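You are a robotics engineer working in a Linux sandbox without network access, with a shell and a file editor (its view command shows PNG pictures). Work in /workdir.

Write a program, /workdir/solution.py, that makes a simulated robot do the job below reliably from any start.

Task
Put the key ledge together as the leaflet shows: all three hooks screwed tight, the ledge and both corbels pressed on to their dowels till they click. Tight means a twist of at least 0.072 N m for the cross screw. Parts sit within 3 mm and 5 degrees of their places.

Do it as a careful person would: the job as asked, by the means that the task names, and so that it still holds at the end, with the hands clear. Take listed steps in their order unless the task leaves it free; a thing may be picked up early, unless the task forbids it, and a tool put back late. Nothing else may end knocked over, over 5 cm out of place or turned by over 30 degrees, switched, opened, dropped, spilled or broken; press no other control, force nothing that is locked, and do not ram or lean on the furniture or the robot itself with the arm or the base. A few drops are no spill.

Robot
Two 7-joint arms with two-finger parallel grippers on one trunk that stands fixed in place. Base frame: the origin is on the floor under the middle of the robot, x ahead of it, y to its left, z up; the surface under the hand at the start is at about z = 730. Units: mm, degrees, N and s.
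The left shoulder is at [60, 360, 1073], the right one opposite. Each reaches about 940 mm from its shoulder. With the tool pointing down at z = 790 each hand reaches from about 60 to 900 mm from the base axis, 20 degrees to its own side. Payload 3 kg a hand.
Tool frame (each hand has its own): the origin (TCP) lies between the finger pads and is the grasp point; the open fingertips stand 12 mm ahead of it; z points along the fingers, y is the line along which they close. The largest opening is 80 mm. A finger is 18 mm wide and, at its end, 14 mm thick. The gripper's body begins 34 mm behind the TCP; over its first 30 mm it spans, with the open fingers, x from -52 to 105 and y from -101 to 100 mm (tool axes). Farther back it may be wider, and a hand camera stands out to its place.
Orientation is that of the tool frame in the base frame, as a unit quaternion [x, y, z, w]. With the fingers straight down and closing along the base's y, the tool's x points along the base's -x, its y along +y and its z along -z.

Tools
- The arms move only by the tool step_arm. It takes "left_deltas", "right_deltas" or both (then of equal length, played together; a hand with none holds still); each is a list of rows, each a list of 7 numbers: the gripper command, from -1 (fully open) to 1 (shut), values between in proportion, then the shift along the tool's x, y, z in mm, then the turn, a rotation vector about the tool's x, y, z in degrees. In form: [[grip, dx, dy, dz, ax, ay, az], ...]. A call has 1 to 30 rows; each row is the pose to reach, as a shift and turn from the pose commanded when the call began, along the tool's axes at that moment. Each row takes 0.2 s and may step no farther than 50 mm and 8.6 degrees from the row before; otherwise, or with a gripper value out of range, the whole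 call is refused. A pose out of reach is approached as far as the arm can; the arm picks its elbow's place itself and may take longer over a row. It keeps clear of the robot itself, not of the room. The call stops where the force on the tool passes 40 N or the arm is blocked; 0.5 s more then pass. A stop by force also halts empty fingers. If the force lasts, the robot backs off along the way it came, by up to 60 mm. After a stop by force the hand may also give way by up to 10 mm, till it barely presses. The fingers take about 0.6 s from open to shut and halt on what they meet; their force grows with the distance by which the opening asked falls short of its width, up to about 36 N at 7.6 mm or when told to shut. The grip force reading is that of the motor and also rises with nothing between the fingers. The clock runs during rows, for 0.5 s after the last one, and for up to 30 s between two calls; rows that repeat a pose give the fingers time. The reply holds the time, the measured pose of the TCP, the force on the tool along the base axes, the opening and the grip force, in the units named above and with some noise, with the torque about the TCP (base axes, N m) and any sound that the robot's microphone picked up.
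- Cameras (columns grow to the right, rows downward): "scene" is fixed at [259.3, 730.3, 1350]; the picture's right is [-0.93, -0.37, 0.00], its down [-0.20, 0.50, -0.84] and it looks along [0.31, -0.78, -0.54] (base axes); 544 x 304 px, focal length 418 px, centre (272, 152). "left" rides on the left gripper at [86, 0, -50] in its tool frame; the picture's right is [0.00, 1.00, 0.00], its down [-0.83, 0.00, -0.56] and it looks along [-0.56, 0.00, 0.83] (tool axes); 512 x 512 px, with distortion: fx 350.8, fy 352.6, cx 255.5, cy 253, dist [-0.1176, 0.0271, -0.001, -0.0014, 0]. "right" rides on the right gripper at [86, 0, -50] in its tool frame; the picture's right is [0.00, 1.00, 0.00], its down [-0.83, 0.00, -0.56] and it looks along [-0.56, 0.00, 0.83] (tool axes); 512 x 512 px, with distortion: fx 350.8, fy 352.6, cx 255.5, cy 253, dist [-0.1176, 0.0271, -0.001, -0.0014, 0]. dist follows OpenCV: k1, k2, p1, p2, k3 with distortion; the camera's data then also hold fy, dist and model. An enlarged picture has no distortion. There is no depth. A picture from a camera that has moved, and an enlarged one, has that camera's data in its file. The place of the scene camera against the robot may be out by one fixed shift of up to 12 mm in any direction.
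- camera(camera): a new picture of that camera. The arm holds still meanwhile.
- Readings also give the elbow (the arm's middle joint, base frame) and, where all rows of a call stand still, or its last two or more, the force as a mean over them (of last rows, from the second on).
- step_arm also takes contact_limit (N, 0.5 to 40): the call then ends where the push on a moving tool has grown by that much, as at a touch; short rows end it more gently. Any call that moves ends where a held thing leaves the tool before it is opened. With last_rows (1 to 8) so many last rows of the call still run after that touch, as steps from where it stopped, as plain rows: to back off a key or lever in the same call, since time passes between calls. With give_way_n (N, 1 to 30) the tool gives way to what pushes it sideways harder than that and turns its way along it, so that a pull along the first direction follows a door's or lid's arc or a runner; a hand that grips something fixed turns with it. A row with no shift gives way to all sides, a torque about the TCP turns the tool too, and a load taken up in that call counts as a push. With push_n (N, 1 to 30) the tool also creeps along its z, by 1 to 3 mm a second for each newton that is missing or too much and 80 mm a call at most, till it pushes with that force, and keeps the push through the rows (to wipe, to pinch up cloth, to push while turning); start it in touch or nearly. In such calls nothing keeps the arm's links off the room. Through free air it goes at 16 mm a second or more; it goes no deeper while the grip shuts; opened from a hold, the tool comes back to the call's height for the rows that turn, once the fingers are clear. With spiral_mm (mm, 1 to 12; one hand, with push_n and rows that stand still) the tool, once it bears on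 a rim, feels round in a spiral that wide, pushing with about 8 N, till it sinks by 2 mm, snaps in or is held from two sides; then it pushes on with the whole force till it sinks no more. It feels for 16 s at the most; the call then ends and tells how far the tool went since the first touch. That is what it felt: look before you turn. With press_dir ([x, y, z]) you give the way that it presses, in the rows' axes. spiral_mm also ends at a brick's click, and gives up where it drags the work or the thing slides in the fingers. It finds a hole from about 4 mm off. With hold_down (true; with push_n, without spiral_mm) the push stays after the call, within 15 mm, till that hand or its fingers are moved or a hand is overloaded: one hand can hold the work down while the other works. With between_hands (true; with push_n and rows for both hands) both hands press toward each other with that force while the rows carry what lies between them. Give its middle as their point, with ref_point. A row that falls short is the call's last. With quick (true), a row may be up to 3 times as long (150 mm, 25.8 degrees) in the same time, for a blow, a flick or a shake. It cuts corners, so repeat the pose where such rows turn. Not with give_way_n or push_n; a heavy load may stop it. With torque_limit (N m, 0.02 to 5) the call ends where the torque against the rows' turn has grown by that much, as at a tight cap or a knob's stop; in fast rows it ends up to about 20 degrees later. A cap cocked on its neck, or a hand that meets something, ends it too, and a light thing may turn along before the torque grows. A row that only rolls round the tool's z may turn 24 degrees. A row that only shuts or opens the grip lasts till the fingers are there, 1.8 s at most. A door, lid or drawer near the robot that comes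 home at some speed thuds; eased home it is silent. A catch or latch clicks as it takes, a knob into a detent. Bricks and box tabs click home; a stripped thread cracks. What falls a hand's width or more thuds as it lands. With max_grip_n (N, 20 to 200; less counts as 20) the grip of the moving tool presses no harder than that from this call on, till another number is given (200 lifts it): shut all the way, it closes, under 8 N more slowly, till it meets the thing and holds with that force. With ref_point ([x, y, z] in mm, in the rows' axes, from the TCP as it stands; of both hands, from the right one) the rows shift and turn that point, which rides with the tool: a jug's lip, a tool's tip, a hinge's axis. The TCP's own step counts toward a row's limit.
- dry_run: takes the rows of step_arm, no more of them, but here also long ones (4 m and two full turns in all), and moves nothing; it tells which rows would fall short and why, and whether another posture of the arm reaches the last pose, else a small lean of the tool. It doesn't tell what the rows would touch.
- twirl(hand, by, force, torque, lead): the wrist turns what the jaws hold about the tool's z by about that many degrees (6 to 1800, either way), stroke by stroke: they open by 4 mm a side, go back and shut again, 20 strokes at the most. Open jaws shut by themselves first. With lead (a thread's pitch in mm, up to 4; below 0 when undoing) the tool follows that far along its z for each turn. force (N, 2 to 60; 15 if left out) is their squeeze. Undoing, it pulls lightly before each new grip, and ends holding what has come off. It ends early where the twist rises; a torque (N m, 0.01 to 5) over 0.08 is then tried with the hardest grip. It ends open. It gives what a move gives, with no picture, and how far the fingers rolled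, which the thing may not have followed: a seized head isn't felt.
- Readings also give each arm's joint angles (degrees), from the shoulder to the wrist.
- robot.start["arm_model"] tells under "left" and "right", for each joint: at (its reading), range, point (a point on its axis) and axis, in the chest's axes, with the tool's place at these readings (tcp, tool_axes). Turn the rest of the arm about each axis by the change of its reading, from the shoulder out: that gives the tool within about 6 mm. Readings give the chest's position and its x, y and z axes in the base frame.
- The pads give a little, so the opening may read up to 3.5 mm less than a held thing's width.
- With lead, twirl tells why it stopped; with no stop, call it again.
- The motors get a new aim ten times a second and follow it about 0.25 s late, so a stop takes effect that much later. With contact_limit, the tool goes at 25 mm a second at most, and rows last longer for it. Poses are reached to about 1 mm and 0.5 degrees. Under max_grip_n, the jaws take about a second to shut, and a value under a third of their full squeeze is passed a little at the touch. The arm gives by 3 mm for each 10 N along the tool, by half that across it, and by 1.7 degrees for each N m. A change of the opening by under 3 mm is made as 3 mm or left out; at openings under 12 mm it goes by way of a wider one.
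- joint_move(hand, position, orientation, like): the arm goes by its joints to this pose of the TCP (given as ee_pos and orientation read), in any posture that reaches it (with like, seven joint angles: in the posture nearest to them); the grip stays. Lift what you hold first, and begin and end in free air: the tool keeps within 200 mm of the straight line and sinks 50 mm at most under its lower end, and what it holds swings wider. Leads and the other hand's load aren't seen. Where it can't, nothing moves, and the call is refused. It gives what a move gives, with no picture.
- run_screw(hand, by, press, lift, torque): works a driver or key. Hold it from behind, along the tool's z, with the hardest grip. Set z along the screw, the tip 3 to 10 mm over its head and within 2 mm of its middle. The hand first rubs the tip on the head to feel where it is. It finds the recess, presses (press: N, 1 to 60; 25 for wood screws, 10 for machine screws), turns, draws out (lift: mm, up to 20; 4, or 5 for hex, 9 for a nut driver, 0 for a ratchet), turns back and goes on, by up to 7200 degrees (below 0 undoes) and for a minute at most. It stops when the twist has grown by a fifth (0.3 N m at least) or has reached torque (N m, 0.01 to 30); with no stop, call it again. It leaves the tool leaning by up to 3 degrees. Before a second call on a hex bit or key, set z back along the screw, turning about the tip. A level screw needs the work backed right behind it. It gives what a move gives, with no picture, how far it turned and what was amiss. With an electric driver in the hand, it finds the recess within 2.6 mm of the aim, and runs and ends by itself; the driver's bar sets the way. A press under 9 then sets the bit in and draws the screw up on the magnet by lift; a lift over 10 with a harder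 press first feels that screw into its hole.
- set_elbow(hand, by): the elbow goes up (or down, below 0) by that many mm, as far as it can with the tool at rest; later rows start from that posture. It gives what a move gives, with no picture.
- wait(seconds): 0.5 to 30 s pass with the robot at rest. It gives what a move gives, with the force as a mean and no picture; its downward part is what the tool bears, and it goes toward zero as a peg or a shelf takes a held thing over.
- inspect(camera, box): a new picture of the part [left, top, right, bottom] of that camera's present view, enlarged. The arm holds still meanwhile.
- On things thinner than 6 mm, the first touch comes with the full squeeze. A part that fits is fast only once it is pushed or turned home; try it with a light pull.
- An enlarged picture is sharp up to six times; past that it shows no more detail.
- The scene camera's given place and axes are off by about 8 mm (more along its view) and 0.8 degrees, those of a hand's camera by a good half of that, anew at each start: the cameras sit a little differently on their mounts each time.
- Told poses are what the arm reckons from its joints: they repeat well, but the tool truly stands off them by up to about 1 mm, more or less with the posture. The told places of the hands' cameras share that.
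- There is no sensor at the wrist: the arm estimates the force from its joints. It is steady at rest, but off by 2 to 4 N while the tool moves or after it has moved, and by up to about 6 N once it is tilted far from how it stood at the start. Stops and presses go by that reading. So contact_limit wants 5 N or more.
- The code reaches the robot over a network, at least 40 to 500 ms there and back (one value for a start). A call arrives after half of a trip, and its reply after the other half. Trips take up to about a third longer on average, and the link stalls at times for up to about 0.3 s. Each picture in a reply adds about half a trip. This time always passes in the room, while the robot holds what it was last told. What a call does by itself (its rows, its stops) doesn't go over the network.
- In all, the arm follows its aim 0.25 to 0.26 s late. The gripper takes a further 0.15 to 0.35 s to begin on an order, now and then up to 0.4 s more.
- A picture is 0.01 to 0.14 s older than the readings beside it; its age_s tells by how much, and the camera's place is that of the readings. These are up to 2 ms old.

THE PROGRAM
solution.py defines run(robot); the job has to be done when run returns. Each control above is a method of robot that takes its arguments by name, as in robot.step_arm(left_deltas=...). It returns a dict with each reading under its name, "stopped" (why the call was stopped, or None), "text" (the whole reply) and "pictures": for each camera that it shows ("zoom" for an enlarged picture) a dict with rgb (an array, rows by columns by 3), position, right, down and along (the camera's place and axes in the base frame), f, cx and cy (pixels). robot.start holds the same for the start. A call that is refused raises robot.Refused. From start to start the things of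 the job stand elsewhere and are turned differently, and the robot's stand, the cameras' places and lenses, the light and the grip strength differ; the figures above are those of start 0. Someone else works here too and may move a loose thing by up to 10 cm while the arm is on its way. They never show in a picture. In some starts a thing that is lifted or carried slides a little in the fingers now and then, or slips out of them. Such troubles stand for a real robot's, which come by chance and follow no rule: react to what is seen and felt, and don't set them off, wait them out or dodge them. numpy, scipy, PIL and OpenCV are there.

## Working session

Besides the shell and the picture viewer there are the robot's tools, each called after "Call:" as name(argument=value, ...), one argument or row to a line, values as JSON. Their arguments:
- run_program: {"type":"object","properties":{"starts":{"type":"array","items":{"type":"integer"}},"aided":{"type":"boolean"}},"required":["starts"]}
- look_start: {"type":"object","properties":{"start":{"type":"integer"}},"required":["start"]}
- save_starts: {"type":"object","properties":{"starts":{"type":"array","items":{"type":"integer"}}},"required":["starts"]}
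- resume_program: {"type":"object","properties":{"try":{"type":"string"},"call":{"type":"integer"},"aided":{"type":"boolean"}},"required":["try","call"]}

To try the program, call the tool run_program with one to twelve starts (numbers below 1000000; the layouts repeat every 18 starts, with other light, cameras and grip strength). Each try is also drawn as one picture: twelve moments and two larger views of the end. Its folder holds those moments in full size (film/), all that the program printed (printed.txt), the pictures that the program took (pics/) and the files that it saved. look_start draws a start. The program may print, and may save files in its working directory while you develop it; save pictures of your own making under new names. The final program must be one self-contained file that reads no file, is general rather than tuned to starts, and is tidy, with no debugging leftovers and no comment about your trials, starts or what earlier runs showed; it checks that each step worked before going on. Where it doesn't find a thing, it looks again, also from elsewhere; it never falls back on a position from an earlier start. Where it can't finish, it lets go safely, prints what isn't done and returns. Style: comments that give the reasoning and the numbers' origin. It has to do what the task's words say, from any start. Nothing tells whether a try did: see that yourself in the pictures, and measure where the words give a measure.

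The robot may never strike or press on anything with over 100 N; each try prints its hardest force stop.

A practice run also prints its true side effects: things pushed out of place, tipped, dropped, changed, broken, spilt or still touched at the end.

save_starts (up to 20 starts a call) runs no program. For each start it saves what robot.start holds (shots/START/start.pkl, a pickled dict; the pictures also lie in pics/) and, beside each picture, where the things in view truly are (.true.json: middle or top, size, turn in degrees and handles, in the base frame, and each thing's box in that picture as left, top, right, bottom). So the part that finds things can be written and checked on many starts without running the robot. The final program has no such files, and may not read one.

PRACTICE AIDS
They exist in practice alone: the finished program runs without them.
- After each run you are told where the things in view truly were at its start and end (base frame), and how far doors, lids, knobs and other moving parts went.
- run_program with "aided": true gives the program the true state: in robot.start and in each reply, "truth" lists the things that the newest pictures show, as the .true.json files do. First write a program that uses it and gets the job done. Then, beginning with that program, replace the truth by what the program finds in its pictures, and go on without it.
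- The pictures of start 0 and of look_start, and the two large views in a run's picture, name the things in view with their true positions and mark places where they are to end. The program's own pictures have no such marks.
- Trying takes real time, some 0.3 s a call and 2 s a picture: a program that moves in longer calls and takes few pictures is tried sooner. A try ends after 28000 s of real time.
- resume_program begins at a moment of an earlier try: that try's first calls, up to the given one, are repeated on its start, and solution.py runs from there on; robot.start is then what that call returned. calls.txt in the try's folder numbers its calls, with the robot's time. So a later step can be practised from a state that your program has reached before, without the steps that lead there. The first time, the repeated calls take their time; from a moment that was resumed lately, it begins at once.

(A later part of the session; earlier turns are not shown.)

```bash
cd /workdir; sed -n 1490,1990p solution.py
```

```text
        for hand in hands if cost < np.inf and width + 2 * SNUG < 78 and len(targets) else ():
            ends = hand.strain(targets @ grasp)
            leg = Leg(hand, grasp, width, part.pose, targets[ends.argmin()], False, SNUG)
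            offers.append((cost + hand.strain(tool) + ends.min(), leg))
    yield from (leg for cost, leg in sorted(offers, key=lambda offer: offer[0]) if cost < np.inf)


def end_tools(middles):
    """For tool poses midway along the ledge: those of the left and the right hand, shut, 6 mm off its ends."""
    return [middles @ frame(side * (LEDGE_END + 14 + 6) * Y) for side in (1, -1)]


def end_presses(ledge, lean):
    """Tool poses (in the ledge's frame) with that lean in which shut fingers lie flat on its end,
    each with its cost and the middle of what it presses on. Only a finger's last 18 mm are flat
    on the back. It presses best just above the ledge's middle."""
    flat, slope, palm = (np.mgrid[-x:x:7j, 0:1, a:b:7j].reshape(3, -1).T
                         for x, a, b in ((8, -6, 11), (10.5, -34, -9), (24, -44, -31)))
    R = ledge[:3, :3].T @ upright(heading(ledge[:, 1]) - 90, lean)
    for x in range(-16, 17, 2):
        offers = []
        for grasp in (frame((x, 0, z), R) for z in range(30, 67, 4)):
            pressed = apply(grasp, flat)[LEDGE.distance(apply(grasp, flat)) < 0]
            if len(pressed) > 0.3 * len(flat) and LEDGE.distance(apply(grasp, np.vstack([slope, palm]))).min() > 0:
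                middle = pressed.mean(axis=0)
                offers.append((np.linalg.norm(middle - 46 * Z) / 6 - 6 * len(pressed) / len(flat), grasp, middle))
        yield from sorted(offers, key=lambda offer: offer[0])[:1]


def tipped_over_edge(ledge, roll):
    tipped = rolled(ledge, roll)
    return shifted(tipped, apply(ledge - tipped, LEDGE.corners[apply(tipped, LEDGE.corners)[:, 2].argmin()]))


def squeezes(ledge, targets, most_tip, hands, relief):
    """Ways in which both hands can press on the ledge's ends and bring it to one of the targets, the best first.

    Each is a target and three tool poses midway along the ledge: at the outset, where its lowest
    edge lands, and where it has tipped over that edge. That tipping, in which it turns between
    the fingers, makes up for what the wrists can't do of the roll."""
    def effort(middles):
        return sum(hand.strain(tools) + crowding(tools, 0, relief, 0)
                   for hand, tools in zip(hands, end_tools(np.array(middles)))) / 3

    offers = []
    for cost, grasp, pressed in (press for lean in range(-35, 61, 5) for press in end_presses(ledge, lean)):
        cost += effort([ledge @ grasp])[0]
        for target in targets if cost < np.inf else ():
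            missing = np.arange(-most_tip, most_tip + 1, 5)
            landings = np.array([tipped_over_edge(target, turn) for turn in missing])
            ends = [shifted(landed @ grasp, apply(target - landed, pressed)) for landed in landings]
            costs = cost + np.abs(missing) / 5 + (effort(landings @ grasp) + effort(ends)) / 2
            offers += [(costs[n], target, (ledge @ grasp, landings[n] @ grasp, ends[n])) for n in np.argsort(costs)[:2]]
    return [(target, way) for cost, target, way in sorted(offers, key=lambda offer: offer[0]) if cost < np.inf]


# ------------------------------------------------------- moving and looking about

# Survey views of a hand: the point looked at (on the mat, y toward the hand's side), yaw, lean, distance.
# The first four cover that side of the table, the last three show the back board from close by.
SURVEY = ((-40, 300, 0, -10, 330), (0, 300, 80, -10, 330), (-110, 120, 60, -5, 320), (-110, 120, -60, -5, 320),
          (-10, 110, -70, 0, 190), (-10, 110, 70, 0, 190), (-10, 80, 0, 15, 260))
FINE = (3, 2, 1.5, 1, 0.7, 0.5)  # search widths for enlarged pictures


class Scout:
    """Moves the hands about the bench and keeps the knowledge of it up to date."""

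    def __init__(self, robot):
        self.readings = dict(robot.start)  # the newest, shared by both hands
        self.hands = self.left, self.right = [Hand(robot, name, self.readings) for name in ('left', 'right')]
        self.bench = None

    @property
    def now(self):
        return float(self.readings['time'])

    def other(self, hand):
        return self.right if hand is self.left else self.left

    def holder_of(self, part):
        return next((hand for hand in self.hands if hand.load is part), None)

    # ---- moving

    def level_for(self, hand, stops):
        """The height at which the hand, with its load, clears everything on its way through the stops."""
        relief = self.bench.relief(hand.load)
        body = [PALM_POINTS, finger_points(hand.gap)]
        if hand.load:
            body.append(apply(hand.hold, hand.load.shape.skin[::7]))
        poses = np.array([hand.aim] + hand.path(stops, 10, 5))
        points = np.hstack([apply_each(poses, np.vstack(body)), hand.wrist(poses)[0][:, None] + WRIST_BALL])
        # Things may stand where they aren't known to: an empty hand stays above the tallest,
        # a load, which shouldn't have far to fall, above the hooks.
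        floor = self.bench.mat[2, 3] + (45 if hand.load else 75)
        room = np.minimum(relief.room(points, 9) - 10, points[..., 2].min(axis=1) - floor)
        return (poses[:, 2, 3] - room).max()

    def routes(self, hand, goal, leeway=0):
        """Ways up, over and down to the goal that the arm can go, the best first: straight, by way of
        the table's front where the leaflet is in the way, and by way of a pose in which the arm is at ease."""
        straight, front = [goal], [shifted(hand.aim, -130 * X), shifted(goal, -130 * X), goal]
        level = self.level_for(hand, straight)
        hindered = level > max(hand.aim[2, 3], goal[2, 3]) + 90 and self.level_for(hand, front) < level - 30
        for stops in [front] * int(hindered) + [straight, [hand.ease, goal]]:
            height = level if stops is straight else self.level_for(hand, stops)
            route = [shifted(stop, Z * max(height - stop[2, 3], 0)) for stop in [hand.aim] + stops] + [goal]
            if height < 1150 and hand.can_reach(*route, leeway=leeway):
                yield route

    def unwind(self, hand):
        """Takes an arm out of a tight posture. By its joints it goes a wide way, so the hand
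        first rises, by more for a load that hangs down, and draws in as a stretched arm must."""
        hang = hand.aim[2, 3] - apply(hand.aim @ hand.hold, hand.load.shape.corners)[:, 2].min() if hand.load else 0
        ease = shifted(hand.ease, min(hang, 120) * Z)
        way = (ease - hand.aim)[:3, 3]
        hand.play(hand.path([shifted(hand.aim, Z * max(way[2], 0) + 40 * unit(way))], 30))
        if hand.pose[2, 3] > ease[2, 3] - 40:
            hand.go_by_joints(ease)

    def travel(self, hand, goal):
        """Brings the hand to a pose above the work; if need be with less to spare, or from another posture."""
        def find():
            return next(chain(self.routes(hand, goal), self.routes(hand, goal, LEEWAY - 1)), None)

        route = find()
        if route is None and np.linalg.norm((hand.aim - hand.ease)[:2, 3]) > 5:
            self.unwind(hand)
            route = find()
        if route is None:
            raise Trouble(f'the {hand.name} hand has no free way')
        hand.move(*route, step=30 if hand.load else ROW_MM, settle=3)

    def park(self, hand):
        """On the hand's own side, out of the other's way and clear of the wall;
        a little nearer if the arm can't get there."""
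        y = max(hand.side * 440, self.bench.mat[1, 3] - 430)
        places = [frame((450, y - hand.side * nearer, 1000), DOWN) for nearer in (0, 30, 60)]
        if all(np.linalg.norm((hand.aim - place)[:3, 3]) > 25 for place in places):
            self.travel(hand, next((place for place in places if next(self.routes(hand, place), None)), places[-1]))

    def make_way(self, hand):
        self.park(self.other(hand))

    def back_off(self, hand, height=60):
        hand.move(shifted(hand.aim, height * way_out(hand.aim)), step=20, settle=3)

    def go_and_look(self, hand, target, distance, yaw, lean):
        """Brings the camera before a point; tells whether it could."""
        self.make_way(hand)
        for tool in hand.viewpoints(target, distance, yaw, lean)[:12]:
            if self.bench.relief(hand.load).room(apply(tool, PALM_POINTS), 9) > 25 and hand.can_reach(tool):
                self.travel(hand, tool)
                return True
        return False

    def free_hand(self, point):
        return min(self.hands, key=lambda hand: np.linalg.norm(point - hand.shoulder) + 400 * bool(hand.load))

    # ---- the first look

    def first_look(self):
        """Finds the back board from high above."""
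        for x, y in ((470, 0), (540, -120), (540, 120)):
            for hand in sorted(self.hands, key=lambda hand: -hand.side * y):
                hand.move(frame((x, y + hand.side * 190, 1090), DOWN), settle=3)
            views = [hand.picture() for hand in self.hands]
            board = find_board(views, TABLE)
            if board is not None:
                return board, views
        raise Trouble("the back board isn't in sight")

    def tour(self, hand, stops):
        return [hand.picture() for x, y, yaw, lean, distance in stops
                if self.go_and_look(hand, apply(self.bench.mat, (x, hand.side * y, 15)), distance, yaw, lean)]

    def calibrate(self, hand, views):
        """Finds how the camera truly sits on the hand, together with the back board's pose: the views
        agree on the board only with the right mount, and the finger pads tie the camera to the TCP."""
        hand.open(24)
        pads = [hand.zoom(apply(hand.pose, box_corners((-9, 9), (-24, 24), (-6, 12))), 2)]
        hand.open(70)
        pads += [hand.zoom(apply(hand.pose, box_corners((-9, 9), (35 * side, 49 * side), (-6, 12))), 4)
                 for side in (1, -1)]
        for close_ups, slack, reaches in (([], [5, 5, 8, 1, 1, 1, 5, 5, 2, 1], [10, 10, 8, 6, 4, 3, 2, 1, 1]),
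                                          (pads, [3, 3, 3, 0.5, 0.5, 0.5, 3, 3, 3, 1], [2, 2, 1.5, 1, 0.7, 0.5, 0.3])):
            board = lambda x, start=self.bench.board: shifted(start @ frame(R=rot(Z, x[9])), x[6:9])
            mount = lambda x, start=hand.mount: start @ nudge(x)
            sights = [(view, BOARD, lambda x, tool=view.tool: (board(x), tool @ mount(x)), view.fingers)
                      for view in views]
            sights += [(view, PADS[side], lambda x, at=side * view.gap / 2: (frame(at * Y), mount(x)), ())
                       for view in close_ups for side in (1, -1)]
            x, tally = fit(sights, slack, reaches)
            self.bench.board, hand.mount = board(x), mount(x)
        shares = tally[:len(views), 0] / np.maximum(tally[:len(views), 1], 1)
        if len(views) < 5 or np.sort(shares)[1] < 0.55:
            hand.mount = hand.told_mount
            raise Trouble(f"the {hand.name} camera's views of the back board disagree")
        for view in views:
            view.mount = hand.mount

    def survey(self):
        """Finds the mat and everything on it, and calibrates both hand cameras on the way."""
        board, first = self.first_look()
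        bench = self.bench = Bench(board, board)
        bench.leaflet = board @ frame((170, 0, -MAT_HEIGHT))
        self.right.arm.wall = board[1, 3] - SIDE_WALL
        views, wide = [], list(first)
        for hand, overview in zip(self.hands[::-1], first[::-1]):
            seen = self.tour(hand, SURVEY)
            self.calibrate(hand, seen)
            overview.mount = hand.mount
            views, wide = views + seen, wide + seen[:4]
        bench.mat = refine(views, MAT, bench.board, [3, 3, 1, 0.01, 0.01, 0.3], [5, 3, 2, 1.5], bench.flat()[1:]).pose
        mat = bench.mat
        # The ledge and the screwdriver are kept between the mat's chocks; if they aren't there, they count as lost.
        ledge = refine(views, LEDGE, mat @ frame((120, 0, 0)), [2, 8, 1, 0.1, 1, 0.5], [8, 5, 3, 2, 1.5], bench.flat())
        driver = search(wide[2:6], DRIVER, [mat @ frame((-4, -290, 12), resting(DRIVERS.rests[0], yaw + flip))
                                            for yaw in range(-9, 10, 3) for flip in (0, 180)], grid(30, 3), 3.5)
        driver = refine(wide[2:6], DRIVER, driver, [3, 3, 2, 1, 1, 2], [4, 3, 2, 1.5], bench.flat())
        leaflet = search(wide, LEAFLET, [mat @ frame((185, 0, -MAT_HEIGHT), rot(Z, yaw)) for yaw in range(-6, 7, 2)],
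                         grid(20, 4, [X])[:, None].repeat(71, 1).reshape(-1, 3) + np.tile(grid(140, 4, [Y]), (11, 1)),
                         5, [(LEDGE, ledge.pose)])
        bench.leaflet = refine(wide, LEAFLET, leaflet, [4, 4, 0.5, 0.1, 0.1, 1], [6, 4, 3, 2],
                               [(LEDGE, ledge.pose)]).pose
        bench.parts = [Part(LEDGES, ledge.pose, ledge.share < 0.5), Part(DRIVERS, driver.pose, driver.share < 0.5)]
        bench.parts += [Part(kind) for kind in [HOOKS] * 3 + [SCREWS] * 3 + [CORBELS] * 2]
        self.seek(views)

    # ---- finding things again

    def close_ups(self, spot, kind):
        hand = self.free_hand(spot)
        around = spot + box_corners(*[(-8 - kind.shape.size / 2, 8 + kind.shape.size / 2)] * 3)
        return [hand.zoom(around, 2) for yaw in (-50, 50)
                if self.go_and_look(hand, spot, 170 + kind.shape.size / 2, yaw, 10)]

    def seek(self, views, near=None):
        """Looks for the lost parts in the views: near a point, or else about the mat and then all over the table."""
        bench = self.bench
        ledge, driver, *small = bench.parts
        table = np.mgrid[-360:260:3, -470:480:3, 0:1].reshape(3, -1).T
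        by_mat = np.all(np.abs(table[:, :2]) < np.divide(MAT_SIZE, 2) + 75, axis=1)
        table = apply(bench.mat, table)
        areas = [table[by_mat], table] if near is None else [table[np.linalg.norm((table - near)[:, :2], axis=1) < 220]]
        if not views or not len(areas[0]):
            return
        if driver.lost:
            match = find_driver(views, areas[-1], bench.ground(), bench.solids())
            if match.share > 0.45 and match.length > 600:
                driver.pose, driver.lost = match.pose, False
        if ledge.lost:
            match = find_ledge(views, bench.board, bench.solids(), ledge.pose)
            if match.share > 0.7 and match.length > 500:
                ledge.pose, ledge.lost = match.pose, False
        for area in areas:
            wanted = [part.kind for part in small if part.lost]
            if not wanted:
                return
            # A screw may lie on the plate of a mounted hook, so only its curl hides things.
            hooks = [part for part in bench.parts if part.kind is HOOKS and part.seat is not None]
            flat = bench.flat() + [(HOOK, bench.place_of(hook)) for hook in hooks]
            tall = (bench.tall(*hooks, *(hand.load for hand in self.hands)) + [(LEAFLET, bench.leaflet)]
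                    + [(CURL, bench.place_of(hook)) for hook in hooks])
            for kind, pose in find_parts(views, wanted, area, bench.ground(), flat, tall, self.close_ups):
                part = next(part for part in bench.parts if part.lost and part.kind is kind)
                part.pose, part.lost = pose, False

    def review(self, views, near=None):
        """Holds what is known against new views: what isn't where it was counts as lost, and is looked for."""
        bench = self.bench
        with suppress(Trouble):  # a fallen part may hide it
            self.locate_board(views)
        for part in bench.parts:
            if not part.lost and part.seat is None and not self.holder_of(part):
                match = refine(views, part.shape, part.pose, [1.5] * 6, [2, 1.5, 1], bench.solids(part))
                part.lost = match.share < 0.45 and match.length > 3 * part.shape.size
        self.seek(views, near)

    def look_round(self, part):
        """Looks from three sides at the place where a part was last; at both its ends if it is the ledge."""
        middle = np.r_[apply(part.pose, part.shape.middle)[:2], self.bench.mat[2, 3] + 15]
        points = [middle]
        if part.kind is LEDGES and part.seat is None:
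            points, part.lost = [middle + end * part.pose[:3, 1] for end in (-150, 150)], True
        views = [hand.picture() for point in points for hand in [self.free_hand(point)]
                 for yaw, lean in ((-65, -5), (0, -15), (65, -5)) if self.go_and_look(hand, point, 290, yaw, lean)]
        self.review(views, middle)

    def look_everywhere(self, turn):
        """The survey's wide views, with more toward the table's front, from other sides with each turn."""
        stops = [(x, y, yaw + 25 * (turn % 3 - 1), lean, distance) for x, y, yaw, lean, distance in
                 SURVEY[:4] + ((-220, 300, -45, -15, 330), (-220, 100, 45, -15, 330), (40, 90, 0, -15, 300))]
        self.review([view for hand in self.hands if not hand.load for view in self.tour(hand, stops)])

    def locate_board(self, views, near=None):
        """Fits the back board anew, best about the point near: it lies
        loose, and the arm's error differs from place to place."""
        bench = self.bench
        others = bench.tall(*(hand.load for hand in self.hands)) + [
            (hand.load.shape, hand.pose @ hand.hold) for hand in self.hands if hand.load]
        about = None if near is None else frame(near)
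        match = refine(views, BOARD, bench.board, [2, 2, 1, 0.1, 0.1, 0.4], FINE[:-1], others, about)
        if match.length > 300 and match.share < 0.55:
            poses = [bench.board @ frame(R=rot(Z, yaw)) for yaw in np.arange(-30, 31, 2)]
            board = search(views, BOARD, poses, grid(110, 5), 7, others)
            match = refine(views, BOARD, board, [5, 5, 1, 0.1, 0.1, 2], (8, 6, 4) + FINE[:-1], others)
            if match.share < 0.55:
                raise Trouble("the back board isn't where it was")
        bench.board = match.pose

    def sight(self, hand, part, pose, slack):
        """The fit of a part that is expected at a pose, in a new enlarged picture."""
        view = hand.zoom(apply(pose, part.shape.corners), 12)
        others = self.bench.solids(part, hand.load)
        match = refine([view], part.shape, pose, slack, FINE, others)
        if match.share < 0.75:
            turns = [frame(pose[:3, 3], rot(Z, yaw) @ pose[:3, :3]) for yaw in np.arange(-3, 4) * 250 / part.shape.size]
            found = search([view], part.shape, turns, grid(10, 1), 1.5, others)
            match = max(match, refine([view], part.shape, found, slack, FINE, others), key=worth)
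        return match


# ------------------------------------------------------------------- carrying

SQUEEZE = 14  # N between the hands; the ledge weighs about 3


def way_out(tool):
    """Up, as far as the pads allow: a part slides from between them without touching."""
    return unit(Z - tool[2, 1] * tool[:3, 1])


def squared(hold, grasp):
    """Closing pads centre a part and turn its pinched faces flat to them."""
    pinch = hold @ grasp
    return frame(pinch[:3, 3] * (1, 0, 1), swing(pinch[:3, 1], Y) @ pinch[:3, :3]) @ inv(grasp)


class Porter(Scout):
    """Picks parts up and sets them down."""

    def __init__(self, robot):
        super().__init__(robot)
        self.leg = None   # the last one begun
        self.failed = []  # legs that ended in trouble

    def station(self, part, pose, **options):
        return Station(part.kind, twins(part.kind, pose), self.hands, self.bench.relief(part), **options)

    def next_leg(self, part, goal, been):
        """The best first leg of a part's way to a station that the arm can really do; not back to where it has been."""
        if np.isinf(goal.costs).all():
            raise Trouble(f'there is no room for the hand where the {part.kind.name} is to go')
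        relief = self.bench.relief(part)
        poses = twins(part.kind, part.pose)
        if part.kind is LEDGES:
            # Between its chocks the ledge can tip toward the robot by 10 degrees, which brings the wrist 40 mm nearer.
            back = unit(np.cross(Z, part.pose[:3, 1]) * np.sign(part.pose[1, 1]))
            foot = frame(part.pose[:3, 3] + 8 * back)
            poses += [foot @ frame(R=rot(np.cross(Z, back), tip)) @ inv(foot) @ part.pose for tip in (5, 10)]
        start = Station(part.kind, poses, self.hands, relief, slantedness)
        spots = self.bench.free_spots(part)
        stops = partial(relays, part.kind, spots, self.hands, relief, been)
        return self.reachable(part, legs(part.kind, start, goal, self.hands, stops),
                              rough_legs(part, spots, self.hands, relief))

    def is_like_failed(self, leg):
        tool = leg.source @ leg.grasp
        return any(other.hand is leg.hand and turn_between(tool, other.source @ other.grasp) < 15
                   and np.linalg.norm((tool - other.source @ other.grasp)[:3, 3]) < 40 for other in self.failed)

    def reachable(self, part, *offers):
        """The first of the legs on offer that isn't like a failed one and that its arm can do."""
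        for offer in offers:
            for leg in islice(filterfalse(self.is_like_failed, islice(offer, 600)), 60):
                source, target = leg.source @ leg.grasp, leg.target @ leg.grasp
                over_source, over_target = shifted(source, 70 * Z), shifted(target, 70 * Z)
                if leg.hand.can_reach(over_source, source, over_source, over_target, target):
                    self.make_way(leg.hand)
                    return leg
        self.failed, part.lost = [], part.seat is None  # a new look may show that it lies otherwise
        raise Trouble(f'no grasp is free for the {part.kind.name}')

    def grip(self, part, leg):
        """Takes hold of a part as planned. Gives False if it lies too differently for that plan."""
        hand, before = leg.hand, part.pose
        tool = leg.source @ leg.grasp
        hand.open()
        self.travel(hand, shifted(tool, max(45, 0.4 * part.shape.size) * way_out(tool) - 20 * tool[:3, 2]))
        match = self.sight(hand, part, before, [4, 4, 0.7, 1, 1, 4] if self.is_level(part) else [4, 4, 1.5, 3, 3, 4])
        if match.share < 0.55:
            part.lost = True
            raise Trouble(f"the {part.kind.name} isn't where it was")
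        part.pose = spun(match.pose, before[:3, 1]) if part.kind.turned else match.pose
        if self.is_level(part):
            part.pose = self.levelled(part)
        change = part.pose @ inv(before)
        if np.linalg.norm((change @ tool - tool)[:3, 3]) > 4 or turn_between(part.pose, before) > 6:
            return False
        tool = change @ tool
        tipped = angle(leg.source[:3, 2], before[:3, 2]) > 1
        hand.open(leg.width + 2 * leg.spare + 24 * tipped)
        hand.move(shifted(tool, 30 * way_out(tool)), step=25)
        hand.trim(shifted(tool, 30 * way_out(tool)), 0.6, 2)
        if hand.touch(-30 * way_out(tool), 8, 4) and hand.pose[2, 3] - tool[2, 3] > 2:
            raise Trouble(f'the fingers met something beside the {part.kind.name}')
        gap = hand.shut()
        width = leg.width if leg.spare == SPARE else max(gap, 6)
        hand.load, hand.leg = part, leg._replace(source=change @ leg.source, width=width)
        hand.hold = squared(inv(hand.pose) @ hand.leg.source, leg.grasp)
        if not hand.holding:
            raise Trouble(f"the fingers didn't get the {part.kind.name}")
        return True

    def levelled(self, part):
        """The part's pose, tipped to the nearest of its rests."""
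        down = max((part.pose[:3, :3] @ unit(rest) for rest in part.kind.rests), key=lambda down: -down[2])
        if part.kind.turned and abs(part.pose[2, 2]) < 0.8:
            return part.pose
        middle = frame(apply(part.pose, part.shape.middle))
        return middle @ frame(R=swing(down, -Z)) @ inv(middle) @ part.pose

    def is_level(self, part):
        return turn_between(part.pose, self.levelled(part)) < 4

    def fetch(self, part, goal):
        """Gets a part into a hand from which it can go to a station, setting it down on the way if need be."""
        been = []
        for _ in range(7):
            been.append(part.pose)
            leg = self.leg = self.next_leg(part, goal, been)
            if self.grip(part, leg):
                self.back_off(leg.hand, 25)
                if leg.last:
                    return leg.hand
                self.put(leg.hand, leg.target, measure=leg.spare == SPARE)
                if leg.spare != SPARE:
                    self.look_round(part)
        raise Trouble(f"the {part.kind.name} couldn't be turned as needed")

    def measure_load(self, hand):
        """A load may have slid or turned between the pads."""
        part = hand.load
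        if not hand.holding:
            raise Trouble(f'the {part.kind.name} is no longer in the hand')
        view = hand.zoom(apply(hand.pose @ hand.hold, part.shape.corners), 12)
        fitted = partial(refine, [view], part.shape,
                         slack=[2, 0.3, 2, 0.5, 3, 0.5], reaches=FINE + (0.4,), about=view.tool)
        match = fitted(view.tool @ hand.hold)
        if match.share < 0.93:
            # The lines that lie along the pads fit even after a slide, so a fair share proves little.
            turns = np.arange(-7, 8) * min(5, 350 / part.shape.size)
            poses = [view.tool @ frame(R=rot(Y, turn)) @ hand.hold for turn in turns]
            slid = fitted(search([view], part.shape, poses, grid(14, 1, view.tool[:3, [0, 2]].T), 1.5))
            if slid.share > match.share + 0.08 and slid.length > 0.7 * match.length:
                match = slid
        hold = inv(view.tool) @ match.pose
        if match.share < (0.5 if part.kind in (LEDGES, DRIVERS) else 0.68):
            raise Trouble(f"the {part.kind.name} doesn't sit in the hand as it should")
        # The camera looks along the ledge and sees neither end, so it tells only a large slide.
        if part.kind is not LEDGES or turn_between(hold, hand.hold) > 3 or abs((hold @ inv(hand.hold))[2, 3]) > 3:
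            hand.hold = spun(hold, hand.hold[:3, 1]) if part.kind.turned else hold

    def release(self, hand, height=60):
        part = hand.load
        part.pose = hand.pose @ hand.hold
        hand.open(hand.leg.width + 2 * SPARE)
        hand.load = None
        self.back_off(hand, height)

    def put(self, hand, target, measure=True):
        """Sets the load down on the table, by touch."""
        part = hand.load
        self.travel(hand, shifted(target @ inv(hand.hold), 28 * Z))
        if measure:
            self.measure_load(hand)
            hand.move(shifted(target @ inv(hand.hold), 28 * Z))
        if not hand.touch(-21 * Z, 7, 3):
            hand.touch(-14 * Z, 5, 0.7)
        self.release(hand)
        part.pose = self.bench.ground().settle(part.shape, self.levelled(part))

    def set_down(self, hand, wished):
        """Puts the load down as wished. If this hand can't do that, it goes to a free spot, or else straight down."""
        part, relief = hand.load, self.bench.relief(hand.load)
        elsewhere = (relief.lay(part.shape, spot, rot(Z, yaw) @ wished[:3, :3])
                     for spot in self.bench.free_spots(part) for yaw in range(0, 360, 30))
        for places in ([wished], elsewhere):
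            poses = np.array([twin for place in places for twin in twins(part.kind, place)]).reshape(-1, 4, 4)
            tools = poses @ inv(hand.hold)
            costs = hand.strain(tools) + np.minimum(crowding(tools, hand.leg.width, relief), 10)
            for n in np.argsort(costs)[:6]:
                if costs[n] < np.inf and hand.can_reach(shifted(tools[n], 70 * Z), tools[n]):
                    return self.put(hand, poses[n], measure=part.kind is DRIVERS)
        return self.put(hand, relief.settle(part.shape, hand.pose @ hand.hold), measure=False)

    # ---- with both hands

    def carry_between(self, *goals, step, first=0):
```

```bash
cd /workdir; sed -n 1990,2536p solution.py
```

```text
    def carry_between(self, *goals, step, first=0):
        """Moves both hands through the goals as one body while they press toward each other.
        Rows that stand still at first let the squeeze build up; it lasts from call to call."""
        start = frame((self.left.aim + self.right.aim)[:3, 3] / 2, self.right.aim[:3, :3])
        poses = [start] * first + [pose for a, b in zip((start,) + goals, goals) for pose in line(a, b, step, 7)]
        rows = {}
        for hand in self.hands:
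            own = frame(start[:3, 3], hand.aim[:3, :3])
            rows[hand.name + '_deltas'] = [hand.row(inv(own) @ pose @ inv(start) @ own) for pose in poses[:CALL_ROWS]]
        reply = self.right.call('step_arm', ref_point=apply(inv(self.right.aim), start[:3, 3]).tolist(),
                                between_hands=True, push_n=SQUEEZE, **rows)
        for hand in self.hands:
            hand.aim = hand.pose
        if 'left the tool' in (reply['stopped'] or ''):
            raise Slip('the ledge has fallen from between the hands')

    def ledge_ways(self, ledge, wishes):
        """Ways for both hands to set the ledge down with a roll, tipping it by no more than
        some degrees at the end; wishes are pairs of these. Each way is its target and the hands' stops."""
        bench = self.bench
        relief = bench.relief(ledge)
        for roll, most_tip in wishes:
            # Lying, it needs room for leaning hands; standing, it also fits between the back board and the chocks.
            around = grid(250, 5) * (0.36 if roll > 0 else 0.15, 1, 0)
            spots = apply(bench.mat, [(x, y, 0) for y in (0, -60, 60) for x in range(-200, -300, -15)])
            spots = [min(spots, key=lambda spot: (relief.height(spot + around) > bench.mat[2, 3] - 5).sum())]
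            targets = [relief.lay(LEDGE, spot, rot(Z, heading(bench.mat[:, 0])) @ rot(Y, roll))
                       for spot in spots + ([] if roll else [apply(bench.mat, 85 * X)])]
            targets = [target for target in targets if apply(target, LEDGE.corners)[:, 2].min() < bench.mat[2, 3] + 2]
            for target, (start, landed, tipped) in squeezes(ledge.pose, targets, most_tip, self.hands, relief)[:60]:
                # Even if it swings between the hands, the ledge passes over what lies between here and there.
                way = np.linspace(start[:3, 3], landed[:3, 3], 9)[:, None] + grid(240, 8) * (0.2, 1, 0)
                level = min(relief.height(way).max(), bench.mat[2, 3] + 75) + 65
                up, over = (frame(np.r_[pose[:2, 3], level], pose[:3, :3]) for pose in (start, landed))
                stops = np.array([up, start, up, over, landed, tipped])
                if all(hand.can_reach(*tools) for hand, tools in zip(self.hands, end_tools(stops))):
                    yield target, stops[1:]

    def turn_ledge(self, ledge, wishes):
        """Both hands press on the ledge's ends and set it down in the first of the wished ways that they can."""
        target, stops = next(self.ledge_ways(ledge, wishes), (None, None))
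        if target is None:
            raise Trouble("the hands can't get at the ledge's ends")
        start, up, over, landed, tipped = stops
        for hand, tool in zip(self.hands, end_tools(start)):
            hand.shut()
            self.travel(hand, shifted(tool, 45 * Z))
            hand.raise_elbow()
            hand.move(shifted(tool, 30 * Z))
            if hand.touch(-30 * Z, 8, 4) and hand.pose[2, 3] - tool[2, 3] > 3:
                raise Trouble('the fingers met something beside the ledge')
            hand.move(tool @ frame(-4 * hand.side * Y))
        ledge.lost = True
        self.carry_between(shifted(start, 8 * Z), up, step=25, first=5)
        self.carry_between(over, shifted(landed, 8 * Z), step=30)
        self.carry_between(shifted(landed, -2 * Z), shifted(tipped, -2 * Z), step=3)
        ledge.pose = target
        for hand in self.hands:
            hand.move(hand.aim @ frame(12 * hand.side * Y), step=6)
        for hand in self.hands:
            self.back_off(hand)
            hand.open()
        self.look_round(ledge)

    def stand_up(self, ledge):
        """One hand can't stand a lying ledge up, for a finger would end under its foot. It rights itself from
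        some 15 degrees. Where the two hands can't turn it that far at once, they first lay it where there is room."""
        for _ in range(4):
            if ledge.lost:
                break
            if angle(ledge.pose[:3, 2], Z) < 25:
                return
            in_front = apply(inv(self.bench.mat) @ ledge.pose, LEDGE.middle)[0] < MAT.corners[:, 0].min()
            self.turn_ledge(ledge, [(0, 15)] + [(np.copysign(90, ledge.pose[0, 2]), 45)] * (not in_front) + [(0, 45)])
        raise Trouble("the ledge doesn't stand up")


# -------------------------------------------------------------------- the job

SCREW_TORQUE = 0.15  # N m, twice what the task calls tight
PRESS_FORCE = 28     # N; push fits take 24 N at the most
# The job has 14 steps and takes some 1500 s; the rest is for trying again.
MOST_STEPS, MOST_TURNS, MOST_SECONDS = 50, 7, 3600
HANDLE_GRASP = frame((0, 0, DRIVER_BALANCE), rot(Y, -90))
BUTT_GRASP = frame((0, 0, DRIVER_BUTT + 33), rot(Z, 180))  # the butt rests against the palm
# Turns of the hand about the screw, and shifts of the tip. They stay small: the errors in where the
# camera sees the tip and the head cancel only while the hand stands as it did for the pictures.
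DRIVER_AIMS = [(0, 0 * X), (-12, 0 * X), (12, 0 * X)] + [(0, 1.2 * rot(Z, way) @ X) for way in (0, 180, 90, 270)]

HOOK_SEATS = [frame((x, y, BOARD_TOP - POCKET_DEPTH)) for x, y in POCKETS]
SCREW_SEATS = [frame(hole) for hole in SCREW_HOLES]
SEATS = {HOOKS: HOOK_SEATS, SCREWS: SCREW_SEATS, CORBELS: [frame((*seat, BOARD_TOP)) for seat in CORBEL_SEATS],
         LEDGES: [frame((*LEDGE_SEAT, BOARD_TOP))]}


def handover_pose(worker):
    """Of the screwdriver between the hands: its butt points up toward the hand that works it."""
    z = unit((0, -worker.side, -1))
    y = -worker.side * X
    return frame((520, -80 * worker.side, 890) - DRIVER_BALANCE * z, np.array([np.cross(y, z), y, z]).T)


def crookedness(tools, place, kind):
    """A push fit goes home only under a straight push: from an upright hand, midway between the dowels."""
    return (lean_of(tools) / 25) ** 2 + (np.linalg.norm((tools - place)[:, :2, 3], axis=1) / (kind.shape.size / 8)) ** 2


class Job(Porter):

    def __init__(self, robot):
        super().__init__(robot)
        self.tight = set()
        self.poor_stints = 0
        self.focus = None  # the part being worked on
        self.driver_home = None
        self.driver_out = False
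        self.silent = {}   # parts that were pressed on without a click, and how often they were pressed again

    def parts(self, kind):
        return [part for part in self.bench.parts if part.kind is kind]

    def on_seat(self, kind, seat):
        return next((part for part in self.parts(kind)
                     if part.seat is not None and np.linalg.norm((part.seat - seat)[:2, 3]) < 10), None)

    # ---- mounting

    def next_part(self, kind, turn):
        """A loose part and a free seat. Both are paired from left to right, which keeps
        the ways short; but a part that lies askew on a seat has to be dealt with first."""
        loose = sorted((part for part in self.parts(kind) if part.seat is None and not part.lost),
                       key=lambda part: -part.pose[1, 3])
        seats = [seat for seat in SEATS[kind] if not self.on_seat(kind, seat)]
        if not loose:
            raise Trouble(f'no loose {kind.name} is in sight')
        askew = [(part, seat) for part, seat in product(loose, seats) if np.linalg.norm(
            apply(part.pose - self.bench.board @ seat, kind.shape.middle)[:2]) < 0.9 * kind.shape.size]
        pairs = askew or list(zip(loose, seats))
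        return pairs[turn % len(pairs)]

    def bring(self, part, seat, hover):
        """Fetches a part and holds it near its seat, shifted by hover (board axes).
        Gives the hand, and the seat with the turn that suits it."""
        bench = self.bench
        self.focus = part

        def fuss(tools):
            """An upright hand sees the seat best and presses straightest. From
            behind a hook's curl the camera sees neither its plate nor its hole."""
            if part.kind in (CORBELS, LEDGES):
                return crookedness(tools, bench.board @ seat, part.kind)
            return np.where(tools[:, :3, 0] @ bench.board[:3, 0] < 0, np.inf, (lean_of(tools) / 25) ** 2)

        hand = self.fetch(part, self.station(part, bench.board @ seat, fuss=fuss))
        seat = spun(seat, (inv(bench.board) @ hand.leg.target)[:3, 1])

        def tool(shift):
            return bench.board @ shifted(seat, shift) @ inv(hand.hold)

        self.travel(hand, tool(hover + 20 * Z))
        views = []
        for stop in (hover, hover * Z):
            views.append(hand.picture())
            self.locate_board(views, apply(bench.board, seat[:3, 3]))
            self.measure_load(hand)
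            if bench.relief(part).room(apply(tool(0 * Z), finger_points(hand.gap))) < -1 or lean_of(tool(0 * Z)) > 60:
                raise Trouble(f'the {part.kind.name} has slid too far in the fingers')
            hand.move(shifted(tool(stop), Z * max(hand.aim[2, 3] - tool(stop)[2, 3], 0)), tool(stop), step=12, settle=3)
        return hand, seat

    def lower(self, hand, target, start, end, step=0.7):
        """Lets the load down on its target from height start till it touches; gives its height then."""
        tool = target @ inv(hand.hold)
        hand.move(shifted(tool, start * Z), step=8)
        hand.trim(tool)
        hand.touch((end - start) * Z, 5, step)
        hand.call('wait', seconds=0.5)
        return hand.pose[2, 3] - tool[2, 3]

    def misfit(self, hand, part, seat, slack, *feared):
        """The pose of a part against its seat, as the hand sees it from where it is and from a side.
        The fit starts from the seat, from just over it, and from the poses in which the part may be stuck."""
        bench = self.bench
        views, middle = [], apply(bench.board @ seat, part.shape.middle)
        swung = {turn: frame(middle, rot(Z, turn)) @ frame(-middle) @ hand.aim for turn in (75, -75, 50, -50, 25, -25)}
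        swung = [swung[turn] for turn in sorted(swung, key=lambda turn: hand.strain(swung[turn]) - abs(turn) / 15)]
        for tool in [None, *islice((tool for tool in swung if next(self.routes(hand, tool), None)), 1)]:
            if tool is not None:
                self.travel(hand, tool)
            self.locate_board([hand.picture()], middle)
            view = hand.zoom(apply(bench.board @ seat, part.shape.corners), 12)
            view.tool = inv(bench.board) @ view.tool  # the arm's error differs between the two
            views.append(view)
        others = [(shape, inv(bench.board) @ pose) for shape, pose in bench.solids(part)]
        starts = [(seat, FINE[1:])] + [(pose, (4,) + FINE) for pose in (shifted(seat, 2 * Z), *feared)]
        match = max((refine(views, part.shape, start, slack, reaches, others) for start, reaches in starts),
                    key=lambda match: match.share)
        part.pose, part.lost = bench.board @ match.pose, match.share < 0.6
        if part.lost:
            raise Trouble(f"the {part.kind.name} isn't at its seat")
        return inv(seat) @ match.pose

    def mount_hook(self, turn):
        """The pocket is only 0.6 mm larger than the hook all round. So the hook goes in tipped, its lowest
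        corner about 2 mm from both walls; it is slid into the pocket's corner and then falls flat."""
        hook, seat = self.next_part(HOOKS, turn)
        side = np.copysign(1, hook.pose[1, 3])  # the hand leans toward its own shoulder
        corner, inward = np.array([-HOOK_END, side * HOOK_SIDE, 0]), np.array([1.7, -side * 1.4, 0])

        def tipped(share, pitch=-6):
            return seat @ frame(corner + share * inward, rot(Y, pitch) @ rot(X, -side * 10)) @ frame(-corner)

        hand, _ = self.bring(hook, tipped(1), 14 * Z)
        for share in (1, 1.9, 2.8):
            height = self.lower(hand, self.bench.board @ tipped(share), 6, -3)
            if height < 0.7 * POCKET_DEPTH:
                break
            hand.move(shifted(hand.aim, 3 * Z))
        # The slide aims 2 mm beyond the walls, as the joints stick and the arm and the pads give.
        hand.move(shifted(self.bench.board @ tipped(-1.5) @ inv(hand.hold), (height + 0.2) * Z), step=1)
        self.release(hand, 45)
        misfit = self.misfit(hand, hook, seat, (2, 2, 2, 4, 4, 3), tipped(1, pitch=0))
        # With one end on the rim it would be tipped by 3.6 degrees.
        if misfit[2, 3] > 1.9 or angle(misfit[:3, 2], Z) > 1.8 or np.linalg.norm(misfit[:2, 3]) > 2:
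            raise Trouble("the hook isn't down in its pocket")
        hook.seat = seat

    def hole_seen(self, hand, seat):
        """The seat of a screw as the hook's hole shows it, for the hook has some play in its pocket."""
        bench = self.bench
        hook = self.on_seat(HOOKS, shifted(seat, -HOOK_HOLE * X))
        place = bench.place_of(hook)
        view = hand.zoom(apply(place, box_corners((-6, 24), (-9, 9), (0, HOOK_PLATE))), 8)
        others = [(hand.load.shape, view.tool @ hand.hold)] if hand.load else []
        match = refine([view], HOOK, place, [1.5, 1.5, 0.5, 0.2, 0.2, 1], FINE[1:] + (0.4,), others)
        if match.share < 0.5:
            hook.pose, hook.seat = place, None
            raise Trouble('a hook has left its pocket')
        hole = (HOOK_HOLE, 0, HOOK_PLATE)
        return shifted(bench.board @ seat, apply(match.pose, hole) - apply(place, hole)), view

    def insert_screw(self, turn):
        screw, seat = self.next_part(SCREWS, turn)
        hand, seat = self.bring(screw, seat, (SCREW_DROP + 10) * Z)
        target, _ = self.hole_seen(hand, seat)
        for _ in range(5):
            if self.lower(hand, target, SCREW_DROP + 3, -4) < SCREW_DROP - 6:
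                break
            # The tip stands on the plate. As both are at one height, one picture tells how far it is from the hole.
            self.measure_load(hand)
            hole, view = self.hole_seen(hand, seat)
            tip = apply(view.tool, hand.hold[:3, 3])
            seen = view.on_level(view.project(tip), hole[2, 3] + SCREW_DROP)[0]
            target = shifted(hole, (tip - seen) * (1, 1, 0))
            self.back_off(hand, 4)
        else:
            raise Trouble("the screw doesn't find its hole")
        self.release(hand, 45)
        misfit = self.misfit(hand, screw, seat, (1, 1, 2, 1, 1, 0.01))
        if np.linalg.norm(misfit[:2, 3]) > 3 or misfit[2, 3] > 4:
            raise Trouble("the screw isn't in its hole")
        screw.seat = seat

    def press(self, hand, force, way=24):
        hand.play([shifted(hand.aim, -k * Z) for k in range(1, way + 1)], contact_limit=force)

    def press_on(self, kind, turn):
        """Presses a corbel or the ledge on to its dowels till it clicks."""
        part, seat = self.next_part(kind, turn)
        if kind is LEDGES:
            self.focus = part
            self.stand_up(part)
        # The ledge passes the corbels with 1 mm to spare, so it comes in from behind.
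        hand, seat = self.bring(part, seat, (DOWEL_HEIGHT + 8) * Z + 14 * X * (kind is LEDGES))
        target, clicks = self.bench.board @ seat, hand.clicks

        def height():
            return (hand.pose @ hand.hold - target)[2, 3]

        if self.lower(hand, target, DOWEL_HEIGHT + 3, -1, 1.2) > DOWEL_HEIGHT / 2:
            self.press(hand, PRESS_FORCE / 2)  # the dowels' tapered ends draw the loose board into line
        if height() > DOWEL_HEIGHT / 2:
            hand.play([hand.aim] * 3, push_n=PRESS_FORCE, spiral_mm=6, press_dir=list(hand.aim[:3, :3].T @ -Z))
        if hand.clicks == clicks and height() > DOWEL_HEIGHT / 2:
            raise Trouble(f"the {kind.name} doesn't find its dowels")
        if hand.clicks == clicks:
            self.press(hand, PRESS_FORCE)
        down = height() < 3
        self.release(hand, 45)
        if hand.clicks == clicks or not down:
            misfit = self.misfit(hand, part, seat, (2, 2, 3, 2, 2, 2))
            if misfit[2, 3] > 4.5 or abs(misfit[0, 3]) > 3 or turn_between(misfit, frame()) > 4:
                raise Trouble(f"the {kind.name} isn't on its dowels")
        if hand.clicks == clicks:
            self.silent[part] = 0
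        part.seat = seat

    def press_home(self, part, turn):
        """Takes a new, straight grip on a part that sits on its dowels without having clicked, and presses harder."""
        self.focus, place = part, self.bench.place_of(part)
        self.silent[part] += 1
        part.pose = place
        station = self.station(part, place, fuss=lambda tools: 4 * crookedness(tools, place, part.kind))
        leg = self.leg = self.reachable(part, legs(part.kind, station, station, self.hands, list))
        hand, clicks = leg.hand, leg.hand.clicks
        if not self.grip(part, leg):
            raise Trouble(f"the {part.kind.name} isn't at its seat")
        try:
            self.press(hand, PRESS_FORCE + 3 * self.silent[part])
        finally:
            self.release(hand, 45)
        if hand.clicks > clicks:
            del self.silent[part]

    # ---- the screwdriver

    def hand_over(self, giver, taker, worker):
        """Passes the screwdriver between a hand that holds it by the
        side and the worker, which holds it from behind."""
        driver, place = giver.load, handover_pose(worker)
        grasp, giver_grasp = (BUTT_GRASP, HANDLE_GRASP) if taker is worker else (HANDLE_GRASP, BUTT_GRASP)
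        self.park(taker)
        spin = spun(place, (place @ giver_grasp)[:3, 1] * np.sign(giver.hold[1, 1]))
        self.travel(giver, spin @ inv(giver.hold))
        self.measure_load(giver)
        giver.move(spin @ inv(giver.hold))
        taker.open()
        taker.move(place @ grasp @ frame(-160 * Z), place @ grasp @ frame(-70 * Z), settle=3)
        pose = spun(giver.pose @ giver.hold, place[:3, 1])
        view = taker.zoom(apply(pose, DRIVER.corners))
        match = refine([view], DRIVER, pose, [2, 2, 2, 1, 1, 1], (4,) + FINE, giver.body)
        if match.share < 0.45 or not giver.holding:
            raise Trouble("the screwdriver isn't seen in the other hand")
        pose = spun(match.pose, place[:3, 1])
        tool = pose @ grasp
        taker.move(tool @ frame(-40 * Z), step=15)
        taker.touch(40 * tool[:3, 2], 10, 4)
        taker.shut()
        taker.load, taker.leg = driver, giver.leg._replace(hand=taker, grasp=grasp, width=32)
        taker.hold = squared(inv(taker.pose) @ pose, grasp)
        if not taker.holding:
            taker.load = None
            raise Trouble("the other hand didn't get the screwdriver")
        giver.open(60)
        giver.load = None
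        giver.move(giver.aim @ frame(-110 * Z), step=25)
        self.park(giver)

    def driving_pose(self, hand, tip, point, twist=0):
        """The upright tool pose that puts the bit's tip (tool frame) at a point. The camera
        looks from the side, where no hook hides the screw."""
        tool = min((frame(point - upright(yaw) @ tip, upright(yaw)) for yaw in (-90, 90)), key=hand.strain)
        return frame(point, rot(Z, twist)) @ frame(-point) @ tool

    def take_driver(self):
        """Has the screwdriver put into the hand that reaches all screws best, and gives that hand."""
        driver = self.focus = self.parts(DRIVERS)[0]
        holder = self.holder_of(driver)
        self.driver_out = True
        if holder and holder.hold[2, 2] > 0.9:
            # Each stint of turning tips the handle a little farther between the pads; a new grip sets it straight.
            if np.linalg.norm(apply(holder.hold, DRIVER_TIP * Z)[:2]) > 4.5:
                self.hand_over(holder, self.other(holder), holder)
                self.hand_over(self.other(holder), holder, holder)
            return holder
        heads = [apply(self.bench.board, seat[:3, 3]) + SCREW_LENGTH * Z for seat in SCREW_SEATS]
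        tip = (DRIVER_TIP - BUTT_GRASP[2, 3]) * Z
        # The right hand picks the screwdriver up, so the left gets it with less ado.
        worker = min(self.hands, key=lambda hand: (hand is self.right) * 1.0 + max(
            hand.strain(self.driving_pose(hand, tip, head + 20 * Z)) for head in heads))
        if not holder:
            if driver.lost:
                raise Trouble("the screwdriver isn't in sight")
            if self.driver_home is None:
                self.driver_home = driver.pose
            place = handover_pose(worker)
            across = (place @ HANDLE_GRASP)[:3, :3]
            goal = Station(DRIVERS, [place], self.hands, self.bench.relief(driver), lambda tools: np.where(
                np.einsum('nij,ij->n', tools[:, :3, :3], across) > 1 + 2 * np.cos(np.radians(11)), 0, np.inf))
            goal.costs[self.hands.index(worker)] = np.inf
            holder = self.fetch(driver, goal)
        self.hand_over(holder, worker, worker)
        return worker

    def aim_driver(self, hand, seat, twist, offset):
        """Sets the tip 8.5 mm over a seated screw's head; the head stands up to 5 mm higher."""
        bench = self.bench

        def over(place, height, twist=0):
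            point = place[:3, 3] + Z * (SCREW_DROP + SCREW_HEAD + height)
            return self.driving_pose(hand, apply(hand.hold, DRIVER_TIP * Z), point, twist)

        self.travel(hand, over(bench.board @ seat, 45))
        self.measure_load(hand)
        self.locate_board([hand.picture()], apply(bench.board, seat[:3, 3]))
        hand.move(over(bench.board @ seat, 45), over(bench.board @ seat, 24), step=15, settle=3)
        place, view = self.hole_seen(hand, seat)
        hook = bench.board @ frame(seat[:3, 3] + (-HOOK_HOLE, 0, SCREW_DROP - HOOK_PLATE))
        others = [(HOOK, hook), (BOARD, bench.board), (DRIVER, view.tool @ hand.hold)]
        match = max((refine([view], SCREW, shifted(place, -sunk * Z), [0.5, 0.5, 1.5, 0.5, 0.5, 0.01],
                            FINE[2:] + (0.3,), others) for sunk in (0, 2.5, 5)), key=lambda match: match.share)
        if match.share < 0.5:
            screw = self.on_seat(SCREWS, seat)
            screw.pose, screw.seat, screw.lost = place, None, True
            raise Trouble('a screw has left its hole')
        tool = shifted(over(place, 8.5, twist), offset)
        hand.move(over(place, 24, twist), tool, step=8)
        hand.trim(tool)

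    def tighten(self, turn):
        """A screw takes six turns, and one stint of run_screw makes about two.
        Where the bit is slow to find the recess, the next stint has another aim."""
        n = next(n for n in range(len(SCREW_SEATS)) if n not in self.tight)
        for _ in range(9):
            hand = self.take_driver()
            self.make_way(hand)
            self.aim_driver(hand, SCREW_SEATS[n], *DRIVER_AIMS[self.poor_stints % len(DRIVER_AIMS)])
            reply = hand.call('run_screw', hand=hand.name, by=7200, press=10, lift=4, torque=SCREW_TORQUE)
            hand.aim = hand.pose
            tip = apply(inv(self.bench.board @ SCREW_SEATS[n]) @ hand.pose @ hand.hold, DRIVER_TIP * Z)
            hand.move(shifted(hand.aim, 30 * Z), step=6)
            hand.raise_elbow()
            # The twist must have risen with the head down on the plate; the bit then ends 2 mm over the plate.
            if 'twist has' in reply['text'] and tip[2] < SCREW_DROP + SCREW_HEAD:
                self.tight.add(n)
                return
            turned = re.search(r'turned: (\d+)', reply['text'])
            self.poor_stints += not turned or int(turned[1]) < 180
        raise Trouble("the screw doesn't get tight")

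    def return_driver(self, turn):
        driver = self.focus = self.parts(DRIVERS)[0]
        home = self.driver_home
        hand = self.holder_of(driver)
        if hand and hand.hold[2, 2] > 0.9:
            self.hand_over(hand, self.other(hand), hand)
            hand = self.other(hand)
        if hand:
            self.set_down(hand, home)
        elif driver.lost:
            raise Trouble("the screwdriver isn't in sight")

        def at_home():
            """Well within the 50 mm and 30 degrees that the task allows."""
            return np.linalg.norm((driver.pose - home)[:3, 3]) < 20 and angle(driver.pose[:3, 2], home[:3, 2]) < 12

        if not at_home():
            hand = self.fetch(driver, self.station(driver, home))
            self.put(hand, hand.leg.target)
        if hand:
            match = self.sight(hand, driver, driver.pose, [4, 4, 1.5, 3, 3, 4])
            driver.pose, driver.lost = match.pose, match.share < 0.5
        if driver.lost or not at_home():
            raise Trouble("the screwdriver isn't back in its place")
        self.driver_out = False

    # ---- the order of things

    def to_do(self):
        """What is left, in the leaflet's order, as pairs of words and the step that does one piece of it."""
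        if self.bench is None or not self.bench.parts:
            return [('find the kit and put it together', lambda turn: self.survey())]
        hooks, screws, corbels, ledges = (sum(part.seat is None for part in self.parts(kind)) for kind in SEATS)
        steps = [(hooks, f'set {hooks} hook(s) into the pockets', self.mount_hook),
                 (screws, f'put {screws} screw(s) in', self.insert_screw),
                 (len(self.tight) < 3, f'tighten {3 - len(self.tight)} screw(s)', self.tighten),
                 *((tries < 3, f'press a {part.kind.name} home', partial(self.press_home, part))
                   for part, tries in self.silent.items()),
                 (corbels, f'press {corbels} corbel(s) on', partial(self.press_on, CORBELS)),
                 (ledges, 'press the ledge on', partial(self.press_on, LEDGES))]
        steps = [(words, step) for left, words, step in steps if left]
        if self.driver_out:  # it stays in the hand only while screws are being tightened
            in_use = bool(steps) and steps[0][1] == self.tighten
            steps.insert(int(in_use), ('put the screwdriver back', self.return_driver))
        return steps

    def free_hands(self):
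        """Gets the hands away from the work, and puts back what they hold but for the screwdriver."""
        for hand in self.hands:
            hand.aim = hand.pose
            part = hand.load
            if part and not hand.holding:
                part.pose, part.lost, hand.load = hand.pose @ hand.hold, True, None
            if not hand.load and hand.gap < 70:
                hand.open(max(hand.gap, hand.leg.width if hand.leg else 0) + 8)
            if hand.pose[2, 3] < self.bench.mat[2, 3] + 130:
                with suppress(Trouble):
                    self.back_off(hand, 30 if hand.load else 60)
                hand.aim = hand.pose
        for hand in self.hands:
            if hand.load and hand.load.kind is not DRIVERS:
                self.set_down(hand, hand.leg.source)

    def recover(self, turn):
        """Frees the hands and looks at the bench again."""
        self.free_hands()
        for part in self.bench.parts:
            if (part.lost or part is self.focus) and part.pose is not None and not self.holder_of(part):
                self.look_round(part)
        if any(part.lost for part in self.bench.parts):
            self.look_everywhere(turn)
        for screw, seat in product(self.parts(SCREWS), SCREW_SEATS):  # it may have fallen into its hole
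            if (screw.seat is None and not screw.lost and not self.on_seat(SCREWS, seat) and screw.pose[2, 2] > 0.95
                    and np.linalg.norm((screw.pose - self.bench.board @ seat)[:3, 3]) < 4):
                screw.seat = seat

    def work(self):
        """Does step after step. After a trouble it looks round and tries again;
        each step is told the number of that turn, so that it can try another way."""
        turn, began = 0, self.now
        for _ in range(MOST_STEPS):
            if turn > MOST_TURNS or self.now - began > MOST_SECONDS or not self.to_do():
                break
            try:
                if turn and self.bench and self.bench.parts:
                    self.recover(turn)
                self.leg = None
                words, step = self.to_do()[0]
                print(f'{self.now:.0f} s: {words}')
                step(turn)
                turn, self.failed = 0, []
            except Exception as trouble:
                print(f'Trouble: {trouble}.')
                turn += 1
                if self.leg and not (isinstance(trouble, Slip) and turn < 3):  # a slip is seldom the grasp's fault
                    self.failed.append(self.leg)

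    def clear_away(self):
        """Leaves the hands empty and clear of the work, whether the job is done or not."""
        if self.bench is None:
            return
        for _ in range(3):
            with suppress(Exception):
                self.free_hands()
                if any(hand.load for hand in self.hands):
                    self.return_driver(0)
                for hand in self.hands:
                    self.park(hand)
                return


def run(robot):
    job = Job(robot)
    job.work()
    job.clear_away()
    left = [words for words, _ in job.to_do()] + [f'no click was heard from a {part.kind.name}' for part in job.silent]
    print('Not done: ' + '; '.join(left) + '.' if left else 'The key ledge is put together.')
```

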